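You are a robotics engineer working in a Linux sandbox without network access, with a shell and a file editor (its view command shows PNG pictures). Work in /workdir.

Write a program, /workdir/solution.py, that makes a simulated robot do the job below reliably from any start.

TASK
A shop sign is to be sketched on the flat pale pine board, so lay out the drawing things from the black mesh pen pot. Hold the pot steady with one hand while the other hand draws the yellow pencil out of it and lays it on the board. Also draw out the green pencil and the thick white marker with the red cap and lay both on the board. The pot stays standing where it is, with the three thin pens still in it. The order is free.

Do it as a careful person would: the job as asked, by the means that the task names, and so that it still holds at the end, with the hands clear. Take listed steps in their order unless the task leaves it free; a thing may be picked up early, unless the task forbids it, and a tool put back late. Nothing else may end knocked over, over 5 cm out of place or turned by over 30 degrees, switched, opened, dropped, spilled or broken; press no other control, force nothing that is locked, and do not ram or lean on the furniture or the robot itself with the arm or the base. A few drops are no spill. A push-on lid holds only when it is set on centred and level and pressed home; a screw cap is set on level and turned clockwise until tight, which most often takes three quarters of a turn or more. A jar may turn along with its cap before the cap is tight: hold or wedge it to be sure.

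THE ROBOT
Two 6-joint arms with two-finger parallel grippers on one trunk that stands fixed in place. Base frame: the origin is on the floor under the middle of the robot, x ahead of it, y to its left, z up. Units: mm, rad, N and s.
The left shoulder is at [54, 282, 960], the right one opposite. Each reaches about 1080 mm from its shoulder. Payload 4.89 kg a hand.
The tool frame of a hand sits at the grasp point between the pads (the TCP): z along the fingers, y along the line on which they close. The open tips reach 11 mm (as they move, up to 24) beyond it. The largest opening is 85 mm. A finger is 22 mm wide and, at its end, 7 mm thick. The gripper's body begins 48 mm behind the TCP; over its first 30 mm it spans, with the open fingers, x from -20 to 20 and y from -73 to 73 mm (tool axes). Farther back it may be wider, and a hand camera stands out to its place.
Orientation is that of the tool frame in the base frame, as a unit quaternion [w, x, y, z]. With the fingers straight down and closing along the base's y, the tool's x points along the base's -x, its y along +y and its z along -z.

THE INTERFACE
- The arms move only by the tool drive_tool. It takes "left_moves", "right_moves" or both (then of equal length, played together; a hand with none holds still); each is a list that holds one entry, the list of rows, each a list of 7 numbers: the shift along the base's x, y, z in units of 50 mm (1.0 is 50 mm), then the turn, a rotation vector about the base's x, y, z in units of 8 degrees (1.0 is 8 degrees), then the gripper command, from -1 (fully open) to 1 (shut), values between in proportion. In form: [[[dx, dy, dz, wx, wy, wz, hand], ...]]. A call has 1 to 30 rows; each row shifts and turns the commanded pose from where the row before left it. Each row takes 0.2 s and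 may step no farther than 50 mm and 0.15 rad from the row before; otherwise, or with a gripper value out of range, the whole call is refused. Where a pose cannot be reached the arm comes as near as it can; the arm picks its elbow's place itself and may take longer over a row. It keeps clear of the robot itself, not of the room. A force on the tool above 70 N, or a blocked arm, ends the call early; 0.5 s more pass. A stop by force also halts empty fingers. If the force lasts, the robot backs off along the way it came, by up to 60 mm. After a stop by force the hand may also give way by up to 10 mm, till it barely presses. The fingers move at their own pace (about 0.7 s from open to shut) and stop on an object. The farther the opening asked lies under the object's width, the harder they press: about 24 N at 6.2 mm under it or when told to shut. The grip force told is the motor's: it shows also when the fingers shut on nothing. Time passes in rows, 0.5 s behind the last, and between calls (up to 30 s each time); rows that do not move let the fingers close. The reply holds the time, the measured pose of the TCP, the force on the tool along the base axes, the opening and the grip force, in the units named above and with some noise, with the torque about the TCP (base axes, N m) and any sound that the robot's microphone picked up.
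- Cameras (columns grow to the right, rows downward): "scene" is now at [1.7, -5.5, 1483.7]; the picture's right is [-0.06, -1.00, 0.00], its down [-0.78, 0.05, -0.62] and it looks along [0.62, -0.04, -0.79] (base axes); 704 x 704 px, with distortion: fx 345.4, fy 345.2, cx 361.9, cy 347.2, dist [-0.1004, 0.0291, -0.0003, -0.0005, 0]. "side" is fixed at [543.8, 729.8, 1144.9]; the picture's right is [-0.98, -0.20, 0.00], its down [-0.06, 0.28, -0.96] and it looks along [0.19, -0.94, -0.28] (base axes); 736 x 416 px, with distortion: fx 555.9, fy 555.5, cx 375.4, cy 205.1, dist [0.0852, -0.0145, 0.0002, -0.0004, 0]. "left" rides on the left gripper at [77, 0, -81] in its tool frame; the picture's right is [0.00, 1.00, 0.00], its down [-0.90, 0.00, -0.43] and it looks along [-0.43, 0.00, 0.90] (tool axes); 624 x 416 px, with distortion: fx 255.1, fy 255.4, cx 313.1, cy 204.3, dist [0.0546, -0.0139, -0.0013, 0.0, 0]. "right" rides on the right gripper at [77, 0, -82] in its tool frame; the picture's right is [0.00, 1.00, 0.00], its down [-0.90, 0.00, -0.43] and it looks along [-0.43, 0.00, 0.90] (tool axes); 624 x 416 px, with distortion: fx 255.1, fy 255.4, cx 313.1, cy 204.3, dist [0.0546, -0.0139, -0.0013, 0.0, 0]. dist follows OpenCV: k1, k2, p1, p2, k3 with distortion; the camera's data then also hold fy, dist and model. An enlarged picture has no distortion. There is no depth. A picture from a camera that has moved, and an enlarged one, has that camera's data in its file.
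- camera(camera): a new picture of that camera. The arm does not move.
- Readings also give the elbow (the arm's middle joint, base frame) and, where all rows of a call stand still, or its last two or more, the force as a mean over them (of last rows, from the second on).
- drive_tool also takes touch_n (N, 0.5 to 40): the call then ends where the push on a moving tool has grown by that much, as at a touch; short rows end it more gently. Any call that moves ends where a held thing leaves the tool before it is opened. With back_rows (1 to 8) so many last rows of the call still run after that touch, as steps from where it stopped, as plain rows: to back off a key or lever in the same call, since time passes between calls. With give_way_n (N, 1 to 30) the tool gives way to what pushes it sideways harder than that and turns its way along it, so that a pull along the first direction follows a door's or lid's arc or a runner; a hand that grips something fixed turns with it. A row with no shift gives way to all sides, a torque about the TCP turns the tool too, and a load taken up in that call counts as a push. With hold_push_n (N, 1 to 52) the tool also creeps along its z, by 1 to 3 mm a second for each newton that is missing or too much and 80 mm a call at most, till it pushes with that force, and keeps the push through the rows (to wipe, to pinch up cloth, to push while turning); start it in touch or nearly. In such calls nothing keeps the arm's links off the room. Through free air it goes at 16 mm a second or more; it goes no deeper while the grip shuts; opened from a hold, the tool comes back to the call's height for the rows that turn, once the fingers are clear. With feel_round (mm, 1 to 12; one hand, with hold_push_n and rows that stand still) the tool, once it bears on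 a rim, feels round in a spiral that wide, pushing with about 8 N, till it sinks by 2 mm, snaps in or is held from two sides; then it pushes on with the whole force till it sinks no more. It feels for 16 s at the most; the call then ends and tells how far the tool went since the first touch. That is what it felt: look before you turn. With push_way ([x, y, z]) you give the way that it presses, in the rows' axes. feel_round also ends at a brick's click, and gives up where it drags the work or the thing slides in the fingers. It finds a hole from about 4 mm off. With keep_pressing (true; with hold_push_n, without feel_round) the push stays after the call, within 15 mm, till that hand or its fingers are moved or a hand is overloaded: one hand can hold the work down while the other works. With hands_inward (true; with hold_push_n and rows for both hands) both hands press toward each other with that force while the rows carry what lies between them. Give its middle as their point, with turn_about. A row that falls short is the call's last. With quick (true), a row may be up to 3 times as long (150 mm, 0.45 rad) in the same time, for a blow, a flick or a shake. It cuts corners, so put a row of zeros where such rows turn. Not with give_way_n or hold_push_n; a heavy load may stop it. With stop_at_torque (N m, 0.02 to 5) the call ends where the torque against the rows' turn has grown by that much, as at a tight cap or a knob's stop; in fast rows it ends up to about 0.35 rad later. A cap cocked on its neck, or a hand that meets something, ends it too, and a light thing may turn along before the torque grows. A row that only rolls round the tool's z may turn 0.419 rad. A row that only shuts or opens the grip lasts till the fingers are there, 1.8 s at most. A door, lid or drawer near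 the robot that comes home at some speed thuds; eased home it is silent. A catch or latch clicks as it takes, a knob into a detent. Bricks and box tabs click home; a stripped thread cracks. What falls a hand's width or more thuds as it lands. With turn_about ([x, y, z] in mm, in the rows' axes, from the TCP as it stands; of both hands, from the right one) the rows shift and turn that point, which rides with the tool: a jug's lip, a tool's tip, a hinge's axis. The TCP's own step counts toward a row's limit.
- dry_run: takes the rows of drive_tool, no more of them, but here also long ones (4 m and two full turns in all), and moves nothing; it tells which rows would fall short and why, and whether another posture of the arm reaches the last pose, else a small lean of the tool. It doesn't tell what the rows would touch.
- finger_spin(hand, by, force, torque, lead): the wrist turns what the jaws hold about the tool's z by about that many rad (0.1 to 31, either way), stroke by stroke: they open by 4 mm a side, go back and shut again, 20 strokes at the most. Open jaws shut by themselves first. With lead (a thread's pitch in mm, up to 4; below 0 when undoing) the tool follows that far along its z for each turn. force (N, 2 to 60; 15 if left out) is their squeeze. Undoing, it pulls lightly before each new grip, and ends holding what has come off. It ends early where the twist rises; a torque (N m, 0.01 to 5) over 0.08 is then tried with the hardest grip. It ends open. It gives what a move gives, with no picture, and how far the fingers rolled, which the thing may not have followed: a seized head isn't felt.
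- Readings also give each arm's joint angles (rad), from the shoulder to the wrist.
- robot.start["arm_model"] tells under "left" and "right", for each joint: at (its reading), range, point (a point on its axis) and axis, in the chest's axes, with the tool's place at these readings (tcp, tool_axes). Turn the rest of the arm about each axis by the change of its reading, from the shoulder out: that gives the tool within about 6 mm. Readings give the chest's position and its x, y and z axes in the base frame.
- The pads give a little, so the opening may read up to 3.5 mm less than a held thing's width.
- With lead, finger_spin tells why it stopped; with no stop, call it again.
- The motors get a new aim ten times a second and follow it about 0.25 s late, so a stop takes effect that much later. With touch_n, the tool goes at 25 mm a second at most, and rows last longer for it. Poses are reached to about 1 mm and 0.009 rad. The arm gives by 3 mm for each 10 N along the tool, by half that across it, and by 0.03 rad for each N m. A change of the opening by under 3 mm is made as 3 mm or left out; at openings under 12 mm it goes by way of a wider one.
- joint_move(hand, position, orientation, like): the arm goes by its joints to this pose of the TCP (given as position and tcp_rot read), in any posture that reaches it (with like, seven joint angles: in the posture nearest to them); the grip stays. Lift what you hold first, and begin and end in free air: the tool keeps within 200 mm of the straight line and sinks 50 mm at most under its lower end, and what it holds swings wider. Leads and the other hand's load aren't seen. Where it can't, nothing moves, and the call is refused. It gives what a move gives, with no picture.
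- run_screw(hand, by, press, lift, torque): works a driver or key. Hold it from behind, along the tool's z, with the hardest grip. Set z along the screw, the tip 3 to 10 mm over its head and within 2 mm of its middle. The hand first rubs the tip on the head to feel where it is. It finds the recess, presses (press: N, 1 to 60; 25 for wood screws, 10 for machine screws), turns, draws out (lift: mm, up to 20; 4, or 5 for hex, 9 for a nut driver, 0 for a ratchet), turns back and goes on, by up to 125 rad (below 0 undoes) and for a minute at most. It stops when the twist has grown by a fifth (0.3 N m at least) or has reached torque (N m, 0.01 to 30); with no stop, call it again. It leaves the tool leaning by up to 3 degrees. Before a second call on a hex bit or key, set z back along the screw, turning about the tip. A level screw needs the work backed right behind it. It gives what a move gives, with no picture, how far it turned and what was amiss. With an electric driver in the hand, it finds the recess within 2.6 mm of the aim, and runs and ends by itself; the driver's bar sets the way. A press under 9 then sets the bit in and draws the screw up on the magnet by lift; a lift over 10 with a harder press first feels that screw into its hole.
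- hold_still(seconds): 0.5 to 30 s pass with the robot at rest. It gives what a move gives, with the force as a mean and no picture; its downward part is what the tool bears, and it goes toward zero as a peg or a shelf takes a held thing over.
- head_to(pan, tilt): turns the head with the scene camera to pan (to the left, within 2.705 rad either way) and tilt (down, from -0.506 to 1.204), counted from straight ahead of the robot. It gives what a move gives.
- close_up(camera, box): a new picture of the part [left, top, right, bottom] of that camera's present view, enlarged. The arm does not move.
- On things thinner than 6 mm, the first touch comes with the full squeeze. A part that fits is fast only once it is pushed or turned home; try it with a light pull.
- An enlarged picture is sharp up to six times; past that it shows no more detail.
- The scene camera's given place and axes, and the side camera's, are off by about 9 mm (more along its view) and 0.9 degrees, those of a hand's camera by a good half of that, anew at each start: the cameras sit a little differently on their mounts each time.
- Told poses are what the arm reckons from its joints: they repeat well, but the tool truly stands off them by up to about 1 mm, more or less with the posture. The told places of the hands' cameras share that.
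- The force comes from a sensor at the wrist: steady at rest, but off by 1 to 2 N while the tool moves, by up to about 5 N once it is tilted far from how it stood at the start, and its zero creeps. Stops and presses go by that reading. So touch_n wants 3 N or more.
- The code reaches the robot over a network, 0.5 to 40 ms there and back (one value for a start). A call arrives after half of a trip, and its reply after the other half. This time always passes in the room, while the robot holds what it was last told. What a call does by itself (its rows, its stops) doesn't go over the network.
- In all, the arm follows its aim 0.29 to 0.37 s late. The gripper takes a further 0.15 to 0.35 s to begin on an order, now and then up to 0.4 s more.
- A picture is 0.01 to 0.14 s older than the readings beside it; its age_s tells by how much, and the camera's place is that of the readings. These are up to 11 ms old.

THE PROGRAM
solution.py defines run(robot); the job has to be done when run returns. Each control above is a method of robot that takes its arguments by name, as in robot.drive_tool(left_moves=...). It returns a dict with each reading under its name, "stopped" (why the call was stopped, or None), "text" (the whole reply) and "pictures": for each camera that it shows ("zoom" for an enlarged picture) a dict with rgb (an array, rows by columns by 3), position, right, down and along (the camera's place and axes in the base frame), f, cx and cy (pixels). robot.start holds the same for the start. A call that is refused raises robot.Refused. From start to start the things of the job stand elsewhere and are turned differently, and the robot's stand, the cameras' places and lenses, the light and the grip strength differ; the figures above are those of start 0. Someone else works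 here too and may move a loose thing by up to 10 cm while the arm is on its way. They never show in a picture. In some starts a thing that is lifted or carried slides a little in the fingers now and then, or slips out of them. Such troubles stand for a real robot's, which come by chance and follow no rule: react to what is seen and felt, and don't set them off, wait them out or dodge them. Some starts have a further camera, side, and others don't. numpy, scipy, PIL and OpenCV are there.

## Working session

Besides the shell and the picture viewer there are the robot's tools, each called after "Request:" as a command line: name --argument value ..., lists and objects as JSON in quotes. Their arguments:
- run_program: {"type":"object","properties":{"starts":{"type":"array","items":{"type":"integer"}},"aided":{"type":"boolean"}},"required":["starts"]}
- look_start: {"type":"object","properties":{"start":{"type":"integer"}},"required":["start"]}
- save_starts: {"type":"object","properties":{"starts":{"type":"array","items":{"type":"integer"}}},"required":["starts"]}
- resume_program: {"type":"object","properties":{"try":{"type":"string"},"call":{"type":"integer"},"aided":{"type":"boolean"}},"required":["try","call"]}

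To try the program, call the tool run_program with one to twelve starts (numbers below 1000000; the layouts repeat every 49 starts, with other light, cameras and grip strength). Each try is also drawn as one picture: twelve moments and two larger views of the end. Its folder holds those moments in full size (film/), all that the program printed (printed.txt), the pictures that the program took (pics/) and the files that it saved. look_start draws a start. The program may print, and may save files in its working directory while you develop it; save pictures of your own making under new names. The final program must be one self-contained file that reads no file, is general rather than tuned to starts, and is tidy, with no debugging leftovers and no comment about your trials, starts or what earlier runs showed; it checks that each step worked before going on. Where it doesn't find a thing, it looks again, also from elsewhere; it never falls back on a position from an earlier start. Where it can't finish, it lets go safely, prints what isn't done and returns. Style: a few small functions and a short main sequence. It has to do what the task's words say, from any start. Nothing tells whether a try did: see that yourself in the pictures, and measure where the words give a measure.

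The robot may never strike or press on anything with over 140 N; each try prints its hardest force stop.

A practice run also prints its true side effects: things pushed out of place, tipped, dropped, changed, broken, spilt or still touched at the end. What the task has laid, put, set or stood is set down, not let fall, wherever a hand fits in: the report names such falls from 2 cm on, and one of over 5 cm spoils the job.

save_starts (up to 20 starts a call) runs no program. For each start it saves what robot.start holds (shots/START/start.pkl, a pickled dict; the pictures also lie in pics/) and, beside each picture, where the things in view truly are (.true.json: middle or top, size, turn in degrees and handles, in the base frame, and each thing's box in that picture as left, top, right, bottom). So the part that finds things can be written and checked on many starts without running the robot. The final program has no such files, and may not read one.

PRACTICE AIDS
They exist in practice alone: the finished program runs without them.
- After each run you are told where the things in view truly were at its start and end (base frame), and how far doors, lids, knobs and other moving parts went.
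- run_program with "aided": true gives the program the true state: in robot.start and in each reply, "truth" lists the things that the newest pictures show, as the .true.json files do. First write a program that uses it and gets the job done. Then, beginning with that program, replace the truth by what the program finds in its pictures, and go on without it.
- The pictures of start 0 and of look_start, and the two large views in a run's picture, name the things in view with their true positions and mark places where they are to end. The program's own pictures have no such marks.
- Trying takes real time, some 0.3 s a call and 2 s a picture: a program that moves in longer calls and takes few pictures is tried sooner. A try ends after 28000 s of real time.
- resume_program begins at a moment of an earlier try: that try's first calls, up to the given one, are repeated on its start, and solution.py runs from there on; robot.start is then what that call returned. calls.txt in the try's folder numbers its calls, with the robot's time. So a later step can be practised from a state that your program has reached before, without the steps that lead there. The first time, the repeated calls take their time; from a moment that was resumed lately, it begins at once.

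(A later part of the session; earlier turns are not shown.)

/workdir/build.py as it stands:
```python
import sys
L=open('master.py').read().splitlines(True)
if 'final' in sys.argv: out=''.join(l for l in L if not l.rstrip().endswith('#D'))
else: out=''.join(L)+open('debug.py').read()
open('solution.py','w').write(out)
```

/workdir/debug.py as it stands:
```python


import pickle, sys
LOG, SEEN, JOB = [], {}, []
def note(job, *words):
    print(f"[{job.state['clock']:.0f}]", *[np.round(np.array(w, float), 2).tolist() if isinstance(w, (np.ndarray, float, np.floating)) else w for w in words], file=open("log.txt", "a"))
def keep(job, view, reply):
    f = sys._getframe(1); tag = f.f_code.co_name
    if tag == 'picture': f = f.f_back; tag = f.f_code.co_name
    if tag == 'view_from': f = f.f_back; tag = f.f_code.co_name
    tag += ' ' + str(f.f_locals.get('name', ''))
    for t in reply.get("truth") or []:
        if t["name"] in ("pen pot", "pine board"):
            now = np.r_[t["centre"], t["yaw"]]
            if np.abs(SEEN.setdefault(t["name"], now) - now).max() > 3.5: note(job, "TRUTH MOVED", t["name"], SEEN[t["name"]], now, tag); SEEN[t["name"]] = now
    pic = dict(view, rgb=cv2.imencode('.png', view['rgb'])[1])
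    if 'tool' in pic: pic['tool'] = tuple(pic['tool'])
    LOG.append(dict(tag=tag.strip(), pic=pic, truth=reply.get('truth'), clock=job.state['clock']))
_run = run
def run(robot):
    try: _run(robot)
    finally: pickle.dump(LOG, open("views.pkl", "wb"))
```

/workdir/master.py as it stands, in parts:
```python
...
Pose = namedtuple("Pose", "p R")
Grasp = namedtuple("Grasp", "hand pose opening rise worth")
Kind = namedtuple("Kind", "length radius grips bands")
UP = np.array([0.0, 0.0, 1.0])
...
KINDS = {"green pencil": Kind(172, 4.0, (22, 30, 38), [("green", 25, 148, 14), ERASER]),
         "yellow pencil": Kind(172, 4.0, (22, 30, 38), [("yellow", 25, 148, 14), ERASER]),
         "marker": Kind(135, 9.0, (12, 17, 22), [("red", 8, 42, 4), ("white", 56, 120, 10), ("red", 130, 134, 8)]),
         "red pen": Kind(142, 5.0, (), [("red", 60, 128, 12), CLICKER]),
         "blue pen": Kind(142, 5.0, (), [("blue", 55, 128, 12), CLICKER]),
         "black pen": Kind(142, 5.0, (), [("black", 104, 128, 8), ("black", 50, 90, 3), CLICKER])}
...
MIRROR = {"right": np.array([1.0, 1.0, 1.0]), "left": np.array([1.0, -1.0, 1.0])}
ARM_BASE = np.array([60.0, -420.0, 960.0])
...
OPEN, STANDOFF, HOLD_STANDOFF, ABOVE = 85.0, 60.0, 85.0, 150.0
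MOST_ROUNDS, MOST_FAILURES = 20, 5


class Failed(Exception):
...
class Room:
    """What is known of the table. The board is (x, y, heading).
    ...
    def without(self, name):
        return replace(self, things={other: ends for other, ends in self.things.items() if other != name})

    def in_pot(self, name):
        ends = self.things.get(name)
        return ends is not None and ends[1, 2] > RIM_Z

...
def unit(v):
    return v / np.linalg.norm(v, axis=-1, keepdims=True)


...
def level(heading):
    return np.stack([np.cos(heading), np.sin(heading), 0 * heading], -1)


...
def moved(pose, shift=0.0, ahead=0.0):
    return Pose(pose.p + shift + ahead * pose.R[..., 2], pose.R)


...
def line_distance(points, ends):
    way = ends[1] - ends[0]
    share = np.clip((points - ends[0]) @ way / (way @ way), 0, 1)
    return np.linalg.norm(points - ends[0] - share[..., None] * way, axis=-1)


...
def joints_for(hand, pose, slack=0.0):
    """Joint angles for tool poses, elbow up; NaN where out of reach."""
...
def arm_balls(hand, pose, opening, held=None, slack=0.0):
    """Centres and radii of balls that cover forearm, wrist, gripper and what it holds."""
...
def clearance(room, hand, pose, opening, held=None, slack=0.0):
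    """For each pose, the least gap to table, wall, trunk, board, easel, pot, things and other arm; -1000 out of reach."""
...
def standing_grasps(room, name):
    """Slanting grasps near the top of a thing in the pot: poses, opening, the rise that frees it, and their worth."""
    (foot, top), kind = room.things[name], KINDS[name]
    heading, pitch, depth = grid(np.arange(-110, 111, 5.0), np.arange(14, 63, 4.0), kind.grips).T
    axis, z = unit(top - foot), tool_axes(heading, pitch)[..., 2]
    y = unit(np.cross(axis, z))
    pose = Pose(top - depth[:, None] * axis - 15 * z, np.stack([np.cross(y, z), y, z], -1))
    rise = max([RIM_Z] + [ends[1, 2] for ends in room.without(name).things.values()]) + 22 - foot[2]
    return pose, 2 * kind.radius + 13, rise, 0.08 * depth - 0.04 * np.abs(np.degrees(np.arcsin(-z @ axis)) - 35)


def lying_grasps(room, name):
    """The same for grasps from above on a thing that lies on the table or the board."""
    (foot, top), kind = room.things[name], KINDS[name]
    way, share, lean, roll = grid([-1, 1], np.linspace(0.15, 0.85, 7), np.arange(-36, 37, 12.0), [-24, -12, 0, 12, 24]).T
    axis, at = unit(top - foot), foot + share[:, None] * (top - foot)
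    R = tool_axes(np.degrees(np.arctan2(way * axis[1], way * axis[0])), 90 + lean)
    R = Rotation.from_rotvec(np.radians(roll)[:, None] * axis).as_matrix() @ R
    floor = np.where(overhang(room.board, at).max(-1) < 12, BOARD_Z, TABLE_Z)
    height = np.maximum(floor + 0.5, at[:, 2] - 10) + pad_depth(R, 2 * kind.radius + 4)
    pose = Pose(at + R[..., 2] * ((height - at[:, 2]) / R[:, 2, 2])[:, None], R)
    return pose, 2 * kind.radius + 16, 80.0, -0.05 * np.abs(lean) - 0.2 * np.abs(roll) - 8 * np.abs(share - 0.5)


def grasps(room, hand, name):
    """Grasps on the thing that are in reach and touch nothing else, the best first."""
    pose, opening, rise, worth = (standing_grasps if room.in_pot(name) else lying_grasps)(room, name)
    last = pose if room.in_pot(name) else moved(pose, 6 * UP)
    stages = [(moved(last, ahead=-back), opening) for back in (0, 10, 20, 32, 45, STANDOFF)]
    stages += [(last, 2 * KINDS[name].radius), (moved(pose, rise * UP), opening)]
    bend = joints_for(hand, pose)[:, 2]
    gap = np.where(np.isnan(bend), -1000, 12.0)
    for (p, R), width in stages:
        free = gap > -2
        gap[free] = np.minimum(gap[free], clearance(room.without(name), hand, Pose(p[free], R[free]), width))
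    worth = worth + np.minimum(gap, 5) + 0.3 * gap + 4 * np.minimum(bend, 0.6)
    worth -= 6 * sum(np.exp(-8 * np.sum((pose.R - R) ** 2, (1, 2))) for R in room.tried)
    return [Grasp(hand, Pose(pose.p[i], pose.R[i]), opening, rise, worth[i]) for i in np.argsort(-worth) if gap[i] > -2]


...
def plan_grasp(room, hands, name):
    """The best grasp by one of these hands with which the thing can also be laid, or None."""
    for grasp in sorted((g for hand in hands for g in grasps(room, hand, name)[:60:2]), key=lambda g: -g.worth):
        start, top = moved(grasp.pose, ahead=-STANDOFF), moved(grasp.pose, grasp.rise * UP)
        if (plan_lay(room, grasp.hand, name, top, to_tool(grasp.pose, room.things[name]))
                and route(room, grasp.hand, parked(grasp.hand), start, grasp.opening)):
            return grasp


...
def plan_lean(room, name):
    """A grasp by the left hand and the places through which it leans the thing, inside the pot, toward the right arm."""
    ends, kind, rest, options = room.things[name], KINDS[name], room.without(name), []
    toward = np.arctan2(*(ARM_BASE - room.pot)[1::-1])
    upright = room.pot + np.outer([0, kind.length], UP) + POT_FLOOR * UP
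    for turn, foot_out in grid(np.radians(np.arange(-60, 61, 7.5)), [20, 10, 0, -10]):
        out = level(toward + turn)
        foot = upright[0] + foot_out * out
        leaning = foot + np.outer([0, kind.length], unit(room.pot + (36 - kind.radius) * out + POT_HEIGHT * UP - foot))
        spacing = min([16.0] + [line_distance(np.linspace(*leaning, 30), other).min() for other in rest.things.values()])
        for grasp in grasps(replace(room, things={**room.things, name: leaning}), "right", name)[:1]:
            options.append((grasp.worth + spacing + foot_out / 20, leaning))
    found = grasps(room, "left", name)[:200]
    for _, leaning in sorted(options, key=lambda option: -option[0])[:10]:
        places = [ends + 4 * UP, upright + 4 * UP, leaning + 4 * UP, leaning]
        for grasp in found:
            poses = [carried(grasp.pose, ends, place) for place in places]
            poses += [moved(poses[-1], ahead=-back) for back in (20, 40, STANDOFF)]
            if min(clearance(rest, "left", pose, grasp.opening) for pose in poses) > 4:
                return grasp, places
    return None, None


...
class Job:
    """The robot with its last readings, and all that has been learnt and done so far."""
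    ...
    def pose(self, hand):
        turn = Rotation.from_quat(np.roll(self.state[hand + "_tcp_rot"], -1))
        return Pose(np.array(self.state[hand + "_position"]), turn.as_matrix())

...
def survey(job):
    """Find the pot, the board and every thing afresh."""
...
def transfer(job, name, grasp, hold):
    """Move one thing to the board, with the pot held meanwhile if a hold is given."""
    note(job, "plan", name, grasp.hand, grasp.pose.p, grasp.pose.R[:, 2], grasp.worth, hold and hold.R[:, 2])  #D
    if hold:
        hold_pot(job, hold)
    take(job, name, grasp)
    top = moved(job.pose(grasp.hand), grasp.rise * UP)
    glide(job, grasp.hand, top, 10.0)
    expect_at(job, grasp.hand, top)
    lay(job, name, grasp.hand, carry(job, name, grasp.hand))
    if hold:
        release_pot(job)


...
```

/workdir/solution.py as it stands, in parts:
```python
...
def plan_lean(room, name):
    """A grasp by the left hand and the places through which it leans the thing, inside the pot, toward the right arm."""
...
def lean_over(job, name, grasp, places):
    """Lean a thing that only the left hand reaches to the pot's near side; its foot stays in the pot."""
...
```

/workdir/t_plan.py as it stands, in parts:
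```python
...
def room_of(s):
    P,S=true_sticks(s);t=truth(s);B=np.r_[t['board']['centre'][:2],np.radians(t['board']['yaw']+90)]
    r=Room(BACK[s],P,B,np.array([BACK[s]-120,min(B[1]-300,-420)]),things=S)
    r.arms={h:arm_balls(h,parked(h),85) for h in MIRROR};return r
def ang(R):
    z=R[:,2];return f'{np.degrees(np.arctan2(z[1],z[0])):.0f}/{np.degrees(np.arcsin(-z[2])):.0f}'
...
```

```bash
cd /workdir; head -5 runs/022_start1061/calls.txt | cut -c1-200; wc -l runs/022_start1061/calls.txt; awk '{printf "%s ", $0; if (NR%6==0) print ""}' runs/022_start1061/calls.txt | cut -c1-220 | sed -n 6,30p; ls runs/022_start1061/pics/*.png | xargs -n1 basename | tr '\n' ' ' | sed 's/.png//g'
```

```text
1 4.1 s drive_tool
2 5.8 s drive_tool
3 6.9 s head_to
4 7.0 s camera
5 7.0 s close_up
224 runs/022_start1061/calls.txt
31 67.0 s drive_tool 32 69.1 s drive_tool 33 71.6 s drive_tool 34 76.3 s drive_tool 35 79.0 s drive_tool 36 80.0 s head_to 
37 80.1 s camera 38 80.1 s close_up 39 83.0 s drive_tool 40 83.1 s close_up 41 85.8 s drive_tool 42 85.8 s close_up 
43 88.4 s drive_tool 44 88.4 s close_up 45 91.7 s drive_tool 46 98.4 s drive_tool 47 99.5 s drive_tool 48 99.5 s close_up 
49 101.9 s drive_tool 50 101.9 s close_up 51 105.0 s drive_tool 52 105.0 s close_up 53 108.8 s drive_tool 54 116.6 s drive_tool 
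55 116.6 s close_up 56 117.7 s drive_tool 57 120.4 s drive_tool 58 122.7 s drive_tool 59 127.6 s drive_tool 60 129.5 s drive_tool 
61 136.0 s drive_tool 62 136.0 s camera 63 138.3 s drive_tool 64 140.5 s drive_tool 65 142.6 s drive_tool 66 145.2 s drive_tool 
67 149.9 s drive_tool 68 152.4 s drive_tool 69 153.4 s head_to 70 153.5 s camera 71 153.5 s close_up 72 156.4 s drive_tool 
73 156.5 s close_up 74 159.2 s drive_tool 75 159.2 s close_up 76 161.8 s drive_tool 77 161.8 s close_up 78 165.1 s drive_tool 
79 171.9 s drive_tool 80 173.0 s drive_tool 81 173.0 s close_up 82 175.4 s drive_tool 83 175.4 s close_up 84 178.5 s drive_tool 
85 178.6 s close_up 86 182.3 s drive_tool 87 190.0 s drive_tool 88 190.1 s close_up 89 191.2 s drive_tool 90 193.9 s drive_tool 
91 196.2 s drive_tool 92 197.4 s drive_tool 93 200.6 s drive_tool 94 204.2 s drive_tool 95 205.3 s drive_tool 96 207.4 s drive_tool 
97 209.7 s drive_tool 98 213.0 s drive_tool 99 215.5 s drive_tool 100 216.5 s head_to 101 216.6 s camera 102 216.6 s close_up 
103 219.6 s drive_tool 104 219.6 s close_up 105 222.4 s drive_tool 106 222.4 s close_up 107 224.9 s drive_tool 108 224.9 s close_up 
109 228.3 s drive_tool 110 235.0 s drive_tool 111 236.1 s drive_tool 112 236.1 s close_up 113 238.4 s drive_tool 114 238.4 s close_up 
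115 241.6 s drive_tool 116 241.6 s close_up 117 245.3 s drive_tool 118 252.5 s drive_tool 119 252.6 s close_up 120 253.7 s drive_tool 
121 256.4 s drive_tool 122 258.5 s drive_tool 123 259.8 s drive_tool 124 264.1 s drive_tool 125 268.0 s drive_tool 126 269.1 s drive_tool 
127 271.1 s drive_tool 128 273.4 s drive_tool 129 276.4 s drive_tool 130 278.8 s drive_tool 131 279.9 s head_to 132 279.9 s camera 
133 279.9 s close_up 134 282.9 s drive_tool 135 282.9 s close_up 136 285.6 s drive_tool 137 285.7 s close_up 138 288.2 s drive_tool 
139 288.2 s close_up 140 291.5 s drive_tool 141 298.3 s drive_tool 142 299.1 s drive_tool 143 299.2 s close_up 144 301.5 s drive_tool 
145 301.5 s close_up 146 304.7 s drive_tool 147 304.7 s close_up 148 308.4 s drive_tool 149 318.9 s drive_tool 150 318.9 s close_up 
151 320.1 s drive_tool 152 322.8 s drive_tool 153 325.1 s drive_tool 154 326.4 s drive_tool 155 330.2 s drive_tool 156 333.1 s drive_tool 
157 334.2 s drive_tool 158 336.3 s drive_tool 159 338.6 s drive_tool 160 342.1 s drive_tool 161 344.8 s drive_tool 162 345.9 s head_to 
163 345.9 s camera 164 345.9 s close_up 165 348.9 s drive_tool 166 348.9 s close_up 167 351.6 s drive_tool 168 351.6 s close_up 
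169 354.2 s drive_tool 170 354.2 s close_up 171 357.5 s drive_tool 172 364.2 s drive_tool 173 365.1 s drive_tool 174 365.1 s close_up 
175 367.5 s drive_tool 176 367.5 s close_up 177 370.6 s drive_tool 178 370.6 s close_up 179 374.4 s drive_tool 180 383.0 s drive_tool 
000_left 000_right 000_scene 000_side 005_scene 006_zoom 008_zoom 011_zoom 013_zoom 019_zoom 021_zoom 024_zoom 028_zoom 037_left 047_scene 048_zoom 050_zoom 053_zoom 055_zoom 061_zoom 063_zoom 066_zoom 070_zoom 079_left 089_scene 090_zoom 092_zoom 094_zoom 097_zoom 102_zoom 104_zoom 106_zoom 110_zoom 126_scene 127_zoom 129_zoom 131_zoom 133_zoom 138_zoom 140_zoom 143_zoom 146_zoom 161_scene 162_zoom 164_zoom 166_zoom 168_zoom 173_zoom 175_zoom 177_zoom 181_zoom 195_scene 196_zoom 198_zoom 200_zoom 202_zoom 207_zoom 209_zoom 211_zoom 214_zoom 224_zoom 232_right 244_scene 245_zoom 247_zoom 249_zoom 251_zoom 255_zoom 257_zoom 260_zoom 
```

View /workdir/runs/022_start1061/film.png

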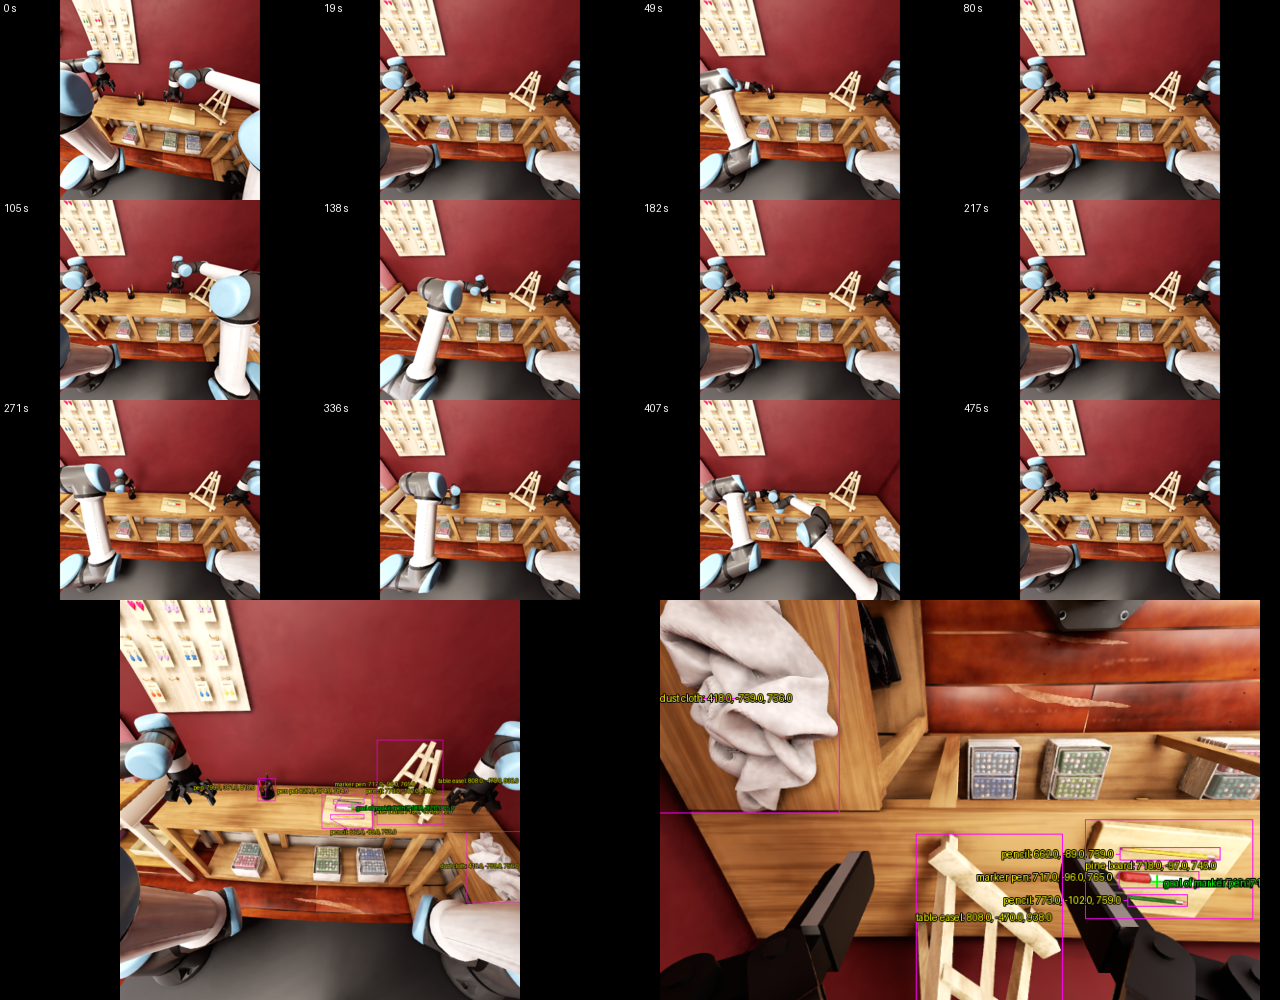

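```bash
cd /workdir; python3 - <<'E'
import cv2,numpy as np
d='runs/022_start1061/pics/'
rows=[[92,94,104,110],[129,131,140,146],[164,166,175,181],[198,200,209,224]]
cv2.imwrite('pics/m.png',np.vstack([np.hstack([cv2.resize(cv2.imread(d+f'{i:03d}_zoom.png'),(390,260)) for i in r]) for r in rows]))
E
cat truth.py; cat t_all.py; cat t_plan.py | head -40
```

```text
import json,glob,pickle,numpy as np
def truth(s):
    th={}
    for f in glob.glob(f'/workdir/shots/{s}/pics/*.true.json'):
        for t in json.load(open(f))['things']:
            th[(t['name'],tuple(t['centre']))]=t
    th=list(th.values())
    g=lambda n,tilt=None:([t for t in th if t['name']==n and (tilt is None or t['tilt']==tilt)]+[None])[0]
    return dict(pot=g('pen pot'),board=g('pine board'),yellow=g('pencil',96),green=g('pencil',83),marker=g('marker pen'),easel=g('table easel'),card=g('earring card'))
def start(s): return pickle.load(open(f'/workdir/shots/{s}/start.pkl','rb'))
import cv2
def views(path):
    out=pickle.load(open(path+'/views.pkl','rb'))
    for v in out: v['pic']['rgb']=cv2.imdecode(v['pic']['rgb'],1)
    return out
def sheet(ims,cols,name='m',w=None):
    if w: ims=[cv2.resize(i,(w,int(w*ims[0].shape[0]/ims[0].shape[1])),interpolation=cv2.INTER_AREA) for i in ims]
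    ims=[np.dstack([i]*3) if i.ndim==2 else i for i in ims]
    ims=ims+[ims[0]*0]*(-len(ims)%cols)
    cv2.imwrite(f'/workdir/pics/{name}.png',np.vstack([np.hstack(ims[i:i+cols]) for i in range(0,len(ims),cols)])[...,::-1])
def true_sticks(s):
    t=truth(s%49);p=np.array(t['pot']['centre']);p[2]=735;a=t['pot']['yaw'];out={}
    for n,(r,d,lean,L) in {'yellow pencil':(32.1,60.3,6.3,172),'green pencil':(32,-119.1,6.7,172),'marker':(16.7,172.8,0,135),'red pen':(28.5,-57.7,6.8,142),'blue pen':(28.1,-1.6,7,142),'black pen':(28.1,118.3,6.8,142)}.items():
        e=np.array([np.cos(np.radians(a+d)),np.sin(np.radians(a+d)),0]);w=np.sin(np.radians(lean))*e+[0,0,np.cos(np.radians(lean))]
        c=p+r*e+[0,0,3+L/2*w[2]];out[n]=np.array([c-L/2*w,c+L/2*w])
    return p,out
BACK={s:928 for s in range(49)};BACK.update({s:978 for s in (5,6,10,12,14,16,18,25,27,28,29,30,31,43)});BACK[9]=1078
from t_plan import *
for s in map(int,sys.argv[1:]):
    r=room_of(s);t=time.time();out=[]
    for n in WANTED:
        if n=='yellow pencil': h,g=plan_hold(r,n)
        else: g=plan_grasp(r,MIRROR,n)
        if g is None: out.append('NONE');continue
        gap=min(clearance(r.without(n),g.hand,moved(g.pose,ahead=-b),g.opening) for b in (0,10,20,32,45,60))
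        held=to_tool(g.pose,r.things[n]);top=moved(g.pose,g.rise*UP);goal=plan_lay(r,g.hand,n,top,held)
        way=[top]+route(r.without(n),g.hand,top,moved(goal,150*UP),8,held)
        mid=np.vstack([to_base(joint_path(g.hand,a,b,20),held).mean(1) for a,b in zip(way,way[1:])])
        out.append(f'{g.hand[0]} {ang(g.pose.R)} gap {gap:.1f} w {g.worth:.1f} n{len(way)-1} front {mid[:,0].min()-r.back+350:.0f} z {mid[:,2].max():.0f}')
        r.things[n]=to_base(goal,held)
    print(s,' | '.join(out),f'{time.time()-t:.0f}s',flush=True)
from master import *
from truth import *
import time,sys
np.set_printoptions(suppress=True,precision=2,linewidth=200)
def room_of(s):
    P,S=true_sticks(s);t=truth(s);B=np.r_[t['board']['centre'][:2],np.radians(t['board']['yaw']+90)]
    r=Room(BACK[s],P,B,np.array([BACK[s]-120,min(B[1]-300,-420)]),things=S)
    r.arms={h:arm_balls(h,parked(h),85) for h in MIRROR};return r
def ang(R):
    z=R[:,2];return f'{np.degrees(np.arctan2(z[1],z[0])):.0f}/{np.degrees(np.arcsin(-z[2])):.0f}'
if __name__=='__main__':
  for s in map(int,sys.argv[1:]):
    r=room_of(s).without('green pencil').without('marker');t=time.time();n='yellow pencil'
    g,pl=plan_lean(r,n);print(s,ang(g.pose.R),g.worth,pl[-1]-r.pot,time.time()-t,[ang(carried(g.pose,r.things[n],p).R) for p in pl],[line_distance(np.linspace(*pl[-1],30),e).min().round() for e in r.without(n).things.values()])
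    r.things[n]=pl[-1];h,g=plan_hold(r,n);print(ang(h.R),ang(g.pose.R),g.worth,joints_for('right',g.pose),time.time()-t)
```

View /workdir/pics/m.png

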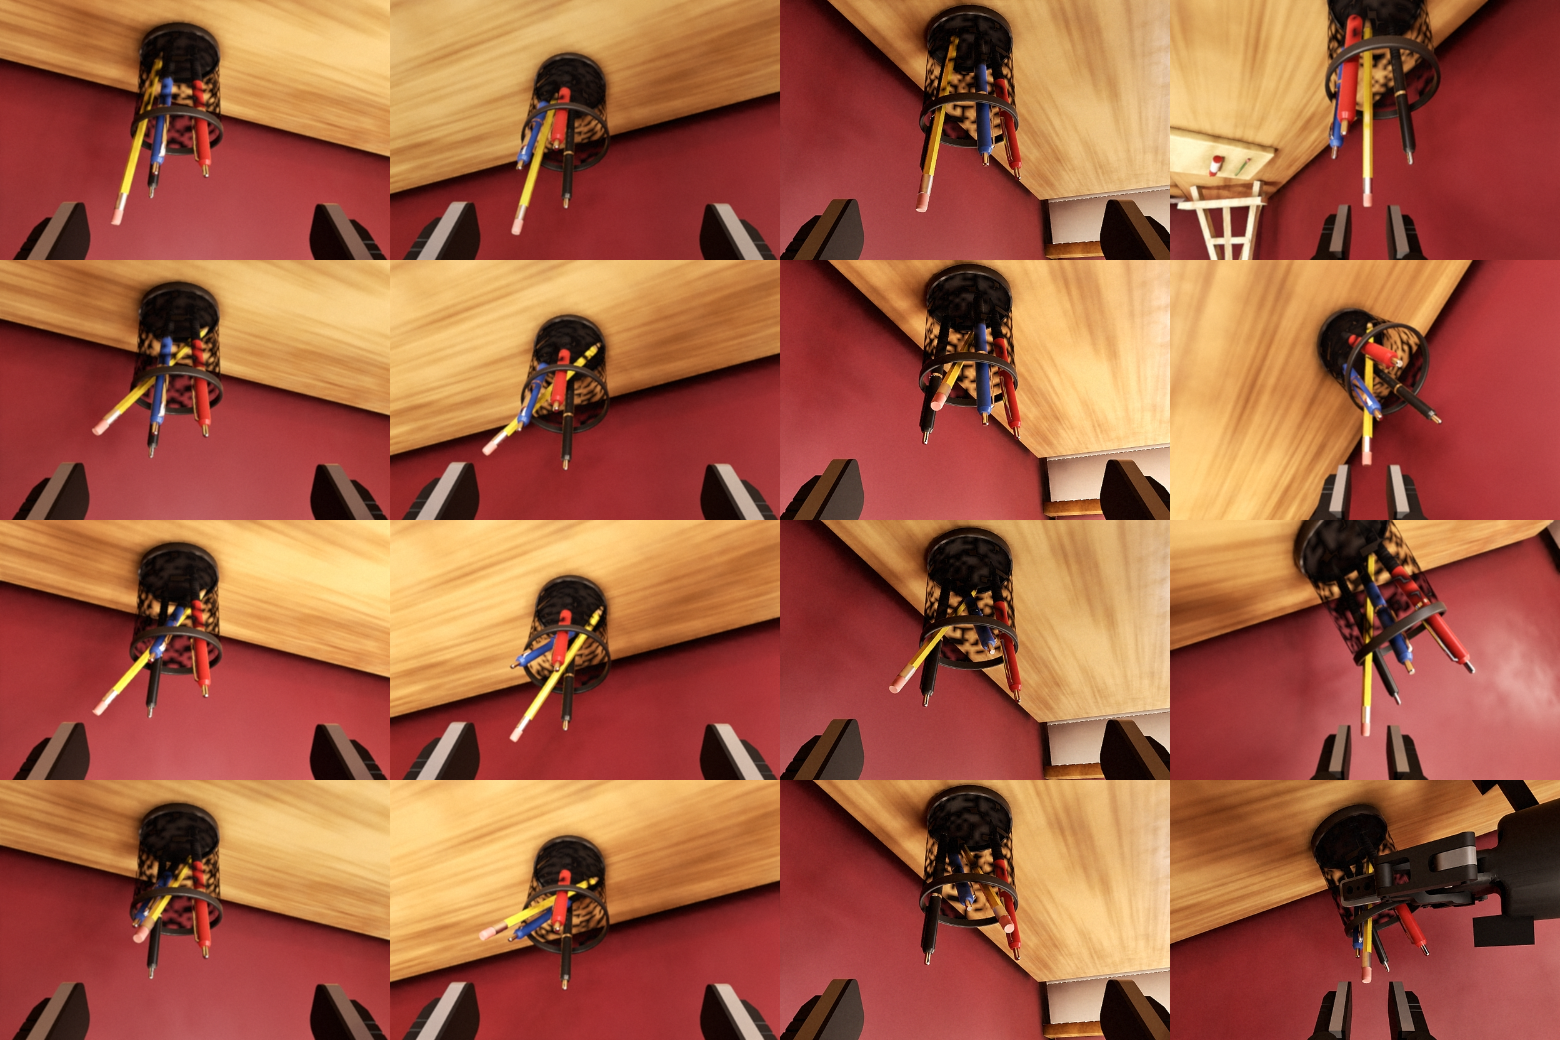

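```bash
cd /workdir; cp master.py old/master_021.py; python3 build.py; cat >> solution.py <<'E'

def run(robot):
    job = Job(robot); JOB.append(job)
    for hand in MIRROR: job.room.arms[hand] = arm_balls(hand, job.pose(hand), OPEN, slack=1.0)
    survey(job)
    import dataclasses
    pickle.dump(dataclasses.asdict(job.room), open("room.pkl", "wb"))
    print(job.room.pot.round(), {k: (v - job.room.pot).round().tolist() for k, v in job.room.things.items() if job.room.in_pot(k)})
E
```

```text
(no output)
```

Request:
resume_program --try "022_start1061" --call 99

```text
start 1061: the program ran to its end; ended at 246 s after 18 calls; force stops 0; side effects: none; picture: runs/023_start1061/film.png
truly, at the start (base frame, mm): pen pot middle [838.0, 410.0, 784.0], turned -136.0 degrees; pencil middle [846.0, 379.0, 824.0], turned 105.0 degrees; pine board middle [718.0, -97.0, 745.0], turned -6.0 degrees; pencil middle [830.0, 440.0, 824.0], turned -74.0 degrees; marker pen middle [852.0, 420.0, 806.0], turned -29.0 degrees; earring card middle [906.0, 590.0, 1306.0], turned -90.0 degrees; pen middle [810.0, 416.0, 810.0], turned -16.0 degrees; earring card middle [906.0, 470.0, 1306.0], turned -90.0 degrees; pen middle [817.0, 391.0, 810.0], turned 46.0 degrees; pen middle [865.0, 401.0, 810.0], turned 160.0 degrees
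truly, at the end (base frame, mm): pen pot middle [838.0, 410.0, 784.0], turned -136.0 degrees; pencil middle [836.0, 394.0, 810.0], turned 80.0 degrees; pine board middle [718.0, -97.0, 745.0], turned -6.0 degrees; pencil middle [773.0, -102.0, 759.0], turned -97.0 degrees; marker pen middle [717.0, -96.0, 765.0], turned -95.0 degrees; table easel middle [808.0, -470.0, 938.0], turned -138.0 degrees; dust cloth middle [418.0, -759.0, 756.0], its own corners [[579.0, -820.0, 736.0], [400.0, -809.0, 736.0], [250.0, -709.0, 736.0], [471.0, -701.0, 738.0]], 20% lying open; pen middle [810.0, 416.0, 809.0], turned -16.0 degrees; pen middle [817.0, 391.0, 810.0], turned 46.0 degrees
[839. 411. 735.] {'yellow pencil': [[6.0, 32.0, 3.0], [-12.0, -63.0, 145.0]], 'red pen': [[-18.0, 5.0, 3.0], [-37.0, 10.0, 144.0]], 'blue pen': [[-15.0, -13.0, 3.0], [-27.0, -26.0, 144.0]], 'black pen': [[27.0, -10.0, 3.0], [31.0, -10.0, 145.0]]}
```

Request:
resume_program --try "022_start1061" --call 130

```text
start 1061: the program ran to its end; ended at 309 s after 18 calls; force stops 0; side effects: pot of pens pen1 was pushed out of place; picture: runs/024_start1061/film.png
truly, at the start (base frame, mm): pen pot middle [838.0, 410.0, 784.0], turned -136.0 degrees; pencil middle [846.0, 379.0, 824.0], turned 105.0 degrees; pine board middle [718.0, -97.0, 745.0], turned -6.0 degrees; pencil middle [830.0, 440.0, 824.0], turned -74.0 degrees; marker pen middle [852.0, 420.0, 806.0], turned -29.0 degrees; earring card middle [906.0, 590.0, 1306.0], turned -90.0 degrees; pen middle [810.0, 416.0, 810.0], turned -16.0 degrees; earring card middle [906.0, 470.0, 1306.0], turned -90.0 degrees; pen middle [817.0, 391.0, 810.0], turned 46.0 degrees; pen middle [865.0, 401.0, 810.0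], turned 160.0 degrees
truly, at the end (base frame, mm): pen pot middle [835.0, 394.0, 784.0], turned -136.0 degrees; pencil middle [852.0, 382.0, 812.0], turned 99.0 degrees; pine board middle [718.0, -97.0, 745.0], turned -6.0 degrees; pencil middle [773.0, -102.0, 759.0], turned -97.0 degrees; marker pen middle [717.0, -96.0, 765.0], turned -95.0 degrees; table easel middle [808.0, -470.0, 938.0], turned -138.0 degrees; dust cloth middle [418.0, -759.0, 756.0], its own corners [[579.0, -820.0, 736.0], [400.0, -809.0, 736.0], [250.0, -709.0, 736.0], [471.0, -701.0, 738.0]], 20% lying open; pen middle [807.0, 401.0, 809.0], turned -16.0 degrees
[836. 395. 735.] {'yellow pencil': [[10.0, 31.0, 3.0], [24.0, -57.0, 150.0]], 'red pen': [[-17.0, 5.0, 3.0], [-37.0, 10.0, 144.0]], 'blue pen': [[21.0, 22.0, 3.0], [-34.0, -32.0, 122.0]], 'black pen': [[28.0, -14.0, 3.0], [31.0, -10.0, 145.0]]}
```

Request:
resume_program --try "022_start1061" --call 161

```text
start 1061: the program ran to its end; ended at 375 s after 18 calls; force stops 0; side effects: pot of pens pen1 was pushed out of place; picture: runs/025_start1061/film.png
truly, at the start (base frame, mm): pen pot middle [838.0, 410.0, 784.0], turned -136.0 degrees; pencil middle [846.0, 379.0, 824.0], turned 105.0 degrees; pine board middle [718.0, -97.0, 745.0], turned -6.0 degrees; pencil middle [830.0, 440.0, 824.0], turned -74.0 degrees; marker pen middle [852.0, 420.0, 806.0], turned -29.0 degrees; earring card middle [906.0, 590.0, 1306.0], turned -90.0 degrees; pen middle [810.0, 416.0, 810.0], turned -16.0 degrees; earring card middle [906.0, 470.0, 1306.0], turned -90.0 degrees; pen middle [817.0, 391.0, 810.0], turned 46.0 degrees; pen middle [865.0, 401.0, 810.0], turned 160.0 degrees
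truly, at the end (base frame, mm): pen pot middle [827.0, 374.0, 784.0], turned -138.0 degrees; pencil middle [814.0, 365.0, 810.0], turned 44.0 degrees; pine board middle [718.0, -97.0, 745.0], turned -6.0 degrees; pencil middle [773.0, -102.0, 759.0], turned -97.0 degrees; marker pen middle [717.0, -96.0, 765.0], turned -95.0 degrees; table easel middle [808.0, -470.0, 938.0], turned -138.0 degrees; dust cloth middle [418.0, -759.0, 756.0], its own corners [[579.0, -820.0, 736.0], [400.0, -809.0, 736.0], [250.0, -709.0, 736.0], [471.0, -701.0, 738.0]], 20% lying open; pen middle [799.0, 382.0, 810.0], turned -15.0 degrees
[828. 375. 735.] {'yellow pencil': [[21.0, 25.0, 3.0], [-49.0, -43.0, 145.0]], 'red pen': [[-18.0, 6.0, 3.0], [-37.0, 10.0, 144.0]], 'blue pen': [[25.0, 17.0, 3.0], [-16.0, -43.0, 125.0]], 'black pen': [[28.0, -14.0, 3.0], [29.0, -10.0, 145.0]]}
```

```bash
cd /workdir; python3 build.py final; cat > t_tp.py <<'E'
from t_plan import *
import pickle
r=Room(**pickle.load(open('runs/023_start1061/room.pkl','rb')));n='yellow pencil'
pose,op,rise,w=standing_grasps(r,n)
ok=~np.isnan(joints_for('right',pose)[:,0]);print('reach',ok.sum(),'rise',rise)
ok2=~np.isnan(joints_for('right',moved(pose,rise*UP))[:,0]);print('reach top',(ok&ok2).sum())
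for i in np.where(ok)[0]:
    P=Pose(pose.p[i],pose.R[i])
    print(ang(P.R),((r.things[n][1]-P.p-15*P.R[:,2])@unit(r.things[n][1]-r.things[n][0])).round(),joints_for('right',P),[round(float(clearance(r.without(n),'right',moved(P,ahead=-b),op)),1) for b in (0,10,20,45,60)],clearance(r.without(n),'right',moved(P,rise*UP),op).round())
print(len(grasps(r,'right',n)))
E
python3 t_tp.py | head -60
```

```text
reach 2 rise 163.94528994191342
reach top 0
45/26 22.0 [0.64 1.58 0.18 2.87 1.44 0.47] [4.6, 8.8, 15.2, 34.6, 48.4] -1000.0
50/26 22.0 [0.61 1.58 0.18 2.86 1.34 0.37] [4.8, 10.2, 16.6, 36.7, 50.5] -1000.0
0
```

```bash
cd /workdir; python3 build.py; cat >> solution.py <<'E'

def tr(job, tag):
    r = job.robot.camera(camera="left"); keep(job, dict(r["pictures"]["left"], tool=job.pose("left"), hand="left"), r)
    r2 = job.robot.camera(camera="scene")
    T = {(t["name"], tuple(t["centre"])): t for t in r["truth"] + r2["truth"]}.values()
    print(tag, job.state["stopped"], np.round(job.state["left_contact_force"], 1), [(t["name"], np.round(t["centre"]).astype(int).tolist(), t.get("tilt")) for t in T if t["name"] in ("pen pot", "pencil", "pen") and t["centre"][1] > 200])
_glide, _set = glide, set_fingers
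def run(robot):
    global glide, set_fingers
    job = Job(robot); JOB.append(job)
    for hand in MIRROR: job.room.arms[hand] = arm_balls(hand, job.pose(hand), OPEN, slack=1.0)
    survey(job)
    grasp, places = plan_lean(job.room, "yellow pencil")
    print(grasp.pose.R[:, 2].round(2), (np.array(places) - job.room.pot).round().tolist())
    def glide(job, *a, **k): r = _glide(job, *a, **k); tr(job, "glide"); return r
    def set_fingers(job, *a): _set(job, *a); tr(job, "fingers")
    lean_over(job, "yellow pencil", grasp, places)
    pickle.dump(LOG, open("views.pkl", "wb"))
E
```

```text
(no output)
```

Request:
resume_program --try "022_start1061" --call 99 --aided true

```text
start 1061: the program ran to its end; ended at 281 s after 53 calls; force stops 0; side effects: pot of pens pen1 was pushed out of place; picture: runs/026_start1061/film.png
truly, at the start (base frame, mm): pen pot middle [838.0, 410.0, 784.0], turned -136.0 degrees; pencil middle [846.0, 379.0, 824.0], turned 105.0 degrees; pine board middle [718.0, -97.0, 745.0], turned -6.0 degrees; pencil middle [830.0, 440.0, 824.0], turned -74.0 degrees; marker pen middle [852.0, 420.0, 806.0], turned -29.0 degrees; earring card middle [906.0, 590.0, 1306.0], turned -90.0 degrees; pen middle [810.0, 416.0, 810.0], turned -16.0 degrees; earring card middle [906.0, 470.0, 1306.0], turned -90.0 degrees; pen middle [817.0, 391.0, 810.0], turned 46.0 degrees; pen middle [865.0, 401.0, 810.0], turned 160.0 degrees
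truly, at the end (base frame, mm): pen pot middle [835.0, 391.0, 784.0], turned -136.0 degrees; pencil middle [837.0, 385.0, 816.0], turned 84.0 degrees; pine board middle [718.0, -97.0, 745.0], turned -6.0 degrees; pencil middle [773.0, -102.0, 759.0], turned -97.0 degrees; marker pen middle [717.0, -96.0, 765.0], turned -95.0 degrees; table easel middle [808.0, -470.0, 938.0], turned -138.0 degrees; dust cloth middle [418.0, -759.0, 756.0], its own corners [[579.0, -820.0, 736.0], [400.0, -809.0, 736.0], [250.0, -709.0, 736.0], [471.0, -701.0, 738.0]], 20% lying open; pen middle [807.0, 398.0, 809.0], turned -16.0 degrees
[ 0.46  0.08 -0.88] [[[6.0, 32.0, 7.0], [-11.0, -64.0, 149.0]], [[0.0, 0.0, 7.0], [0.0, 0.0, 179.0]], [[2.0, 10.0, 7.0], [-14.0, -58.0, 164.0]], [[2.0, 10.0, 3.0], [-14.0, -58.0, 160.0]]]
glide None [ 0.8  0.1 -0.7] [('pen pot', [838, 410, 784], 0), ('pencil', [836, 394, 810], 98), ('pen', [817, 391, 810], 97), ('pen', [810, 416, 809], 83), ('pen', [865, 401, 810], 91)]
glide None [ 0.1  0.6 -0.6] [('pen pot', [838, 410, 784], 0), ('pencil', [836, 394, 810], 98), ('pen', [817, 391, 810], 97), ('pen', [865, 401, 810], 91), ('pen', [810, 416, 809], 83)]
fingers None [0.5 0.8 0.1] [('pen pot', [838, 409, 784], 0), ('pencil', [835, 394, 810], 98), ('pen', [817, 391, 810], 97), ('pen', [810, 416, 809], 83), ('pen', [865, 401, 810], 91)]
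glide None [ 0.5  0.1 -1.2] [('pen pot', [838, 409, 784], 0), ('pencil', [835, 394, 813], 98), ('pen', [817, 391, 810], 97), ('pen', [810, 416, 810], 83), ('pen', [865, 401, 810], 91)]
glide None [-0.2  0.4 -2.3] [('pen pot', [835, 391, 784], 0), ('pencil', [837, 411, 830], 91), ('pen', [807, 398, 809], 83), ('pen', [862, 383, 810], 91), ('pen', [815, 371, 810], 97)]
glide None [ 0.3  0.4 -1.1] [('pen pot', [835, 391, 784], 0), ('pencil', [833, 386, 821], 95), ('pen', [816, 373, 808], 102), ('pen', [807, 398, 809], 83), ('pen', [862, 383, 810], 91)]
glide None [ 0.5  0.8 -1.3] [('pen pot', [835, 391, 784], 0), ('pencil', [831, 386, 818], 95), ('pen', [816, 374, 808], 102), ('pen', [807, 398, 809], 83), ('pen', [862, 383, 810], 91), ('pencil', [832, 386, 818], 95)]
fingers None [ 0.4  0.9 -1.4] [('pen pot', [835, 391, 784], 0), ('pencil', [837, 385, 816], 103), ('pen', [807, 398, 809], 83), ('pen', [861, 383, 810], 91), ('pen', [830, 387, 798], 124)]
glide None [ 1.4  0.2 -1.3] [('pen pot', [835, 391, 784], 0), ('pencil', [837, 385, 816], 103), ('pen', [807, 398, 809], 83), ('pen', [861, 383, 810], 91), ('pen', [830, 387, 798], 124)]
fingers None [-0.3  0.5 -0.6] [('pen pot', [835, 391, 784], 0), ('pencil', [837, 385, 816], 103), ('pen', [807, 398, 809], 83)]
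```

```bash
cd /workdir; python3 - <<'E'
s=open('master.py').read()
def rep(a,b,n=1):
    global s
    assert s.count(a)==n,(a,s.count(a))
    s=s.replace(a,b)
rep('"hand pose opening rise worth"','"hand pose opening lift worth"')
rep('''poses, opening, the rise that frees it, and their worth."""''','''poses, opening, the lift that frees it, and their worth."""''')
rep('''    return pose, 2 * kind.radius + 13, rise, 0.08''','''    slant = axis / axis[2] - UP
    lift = rise * (UP + slant * (1 - 0.16 / max(np.linalg.norm(slant), 0.16)))
    return pose, 2 * kind.radius + 13, lift, 0.08''')
rep("2 * kind.radius + 16, 80.0, -0.05","2 * kind.radius + 16, 80 * UP, -0.05")
rep("pose, opening, rise, worth = (","pose, opening, lift, worth = (")
rep("(moved(pose, rise * UP), opening)","(moved(pose, lift), opening)")
rep("opening, rise, worth[i])","opening, lift, worth[i])")
rep("moved(grasp.pose, grasp.rise * UP)","moved(grasp.pose, grasp.lift)")
rep("moved(job.pose(grasp.hand), grasp.rise * UP)","moved(job.pose(grasp.hand), grasp.lift)")
rep("[20, 10, 0, -10]):","FOOT_OUT):")
rep("MOST_ROUNDS, MOST_FAILURES = 20, 5\n","MOST_ROUNDS, MOST_FAILURES = 20, 5\nFOOT_OUT = [20, -32]\n")
rep("places = [ends + 4 * UP, upright + 4 * UP, leaning + 4 * UP, leaning]","places = [ends + 12 * UP, upright + 12 * UP, leaning + 12 * UP, leaning]")
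open('master.py','w').write(s)
E
sed -i 's/g.rise\*UP/g.lift/' t_all.py
cat > t_lean.py <<'E'
from t_plan import *
import master
n='yellow pencil'
for s in (32,42):
    r=room_of(s).without('green pencil').without('marker');kind=KINDS[n];rest=r.without(n)
    toward=np.arctan2(*(ARM_BASE-r.pot)[1::-1]);print(s,np.degrees(toward))
    for fo in (20,5,-10,-32):
        row=[]
        for turn in np.arange(-60,61,7.5):
            out=level(toward+np.radians(turn));foot=r.pot+3*UP+fo*out
            L=foot+np.outer([0,172],unit(r.pot+32*out+98*UP-foot))
            sp=min(line_distance(np.linspace(*L,30),o).min() for o in rest.things.values())
            G=grasps(replace(r,things={**r.things,n:L}),'right',n)
            if G: row.append(f"{turn:.0f}:n{len(G)} w{G[0].worth:.0f} sp{sp:.0f}")
        print('  ',fo,' | '.join(row))
E
python3 t_lean.py
```

```text
32 -133.1477968859581
   20 
   5 -8:n11 w2 sp2 | 0:n22 w3 sp2 | 8:n6 w1 sp6 | 15:n3 w1 sp9 | 22:n7 w2 sp12 | 30:n2 w5 sp14
   -10 -30:n8 w2 sp13 | -15:n7 w1 sp6 | -8:n18 w4 sp2 | 0:n45 w6 sp2 | 8:n25 w3 sp6 | 15:n18 w3 sp10 | 22:n29 w5 sp13 | 30:n16 w9 sp16
   -32 -30:n8 w2 sp12 | -22:n8 w0 sp9 | -15:n1 w-0 sp6 | -8:n16 w3 sp2 | 0:n41 w5 sp2 | 8:n26 w6 sp6 | 15:n25 w4 sp10 | 22:n28 w6 sp14 | 30:n14 w9 sp17
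42 -135.86805144974554
   20 -45:n17 w12 sp20 | -38:n43 w13 sp22 | -30:n65 w13 sp24 | -22:n79 w13 sp26 | -15:n88 w13 sp28 | -8:n94 w13 sp28 | 0:n99 w13 sp26 | 8:n95 w13 sp23 | 15:n93 w13 sp21 | 22:n81 w13 sp19 | 30:n67 w12 sp17 | 38:n40 w12 sp14 | 45:n14 w10 sp12
   5 -60:n2 w11 sp16 | -52:n37 w12 sp17 | -45:n79 w13 sp18 | -38:n112 w13 sp18 | -30:n144 w13 sp19 | -22:n168 w13 sp20 | -15:n182 w13 sp20 | -8:n195 w13 sp20 | 0:n199 w13 sp20 | 8:n200 w13 sp19 | 15:n191 w13 sp18 | 22:n181 w13 sp18 | 30:n152 w13 sp17 | 38:n128 w13 sp16 | 45:n83 w12 sp14 | 52:n37 w11 sp12 | 60:n1 w7 sp10
   -10 -60:n7 w11 sp10 | -52:n50 w12 sp10 | -45:n99 w13 sp9 | -38:n133 w13 sp10 | -30:n162 w13 sp10 | -22:n188 w13 sp11 | -15:n207 w13 sp12 | -8:n218 w13 sp13 | 0:n225 w13 sp14 | 8:n225 w13 sp15 | 15:n213 w13 sp17 | 22:n202 w13 sp16 | 30:n182 w13 sp14 | 38:n147 w13 sp13 | 45:n105 w12 sp12 | 52:n55 w10 sp11 | 60:n7 w7 sp10
   -32 -60:n7 w11 sp6 | -52:n41 w12 sp3 | -45:n85 w12 sp1 | -38:n123 w12 sp3 | -30:n151 w12 sp6 | -22:n176 w12 sp8 | -15:n193 w12 sp11 | -8:n206 w12 sp13 | 0:n214 w12 sp16 | 8:n213 w12 sp18 | 15:n204 w12 sp20 | 22:n193 w12 sp18 | 30:n164 w12 sp16 | 38:n132 w12 sp14 | 45:n94 w12 sp11 | 52:n44 w10 sp9 | 60:n7 w3 sp6
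```

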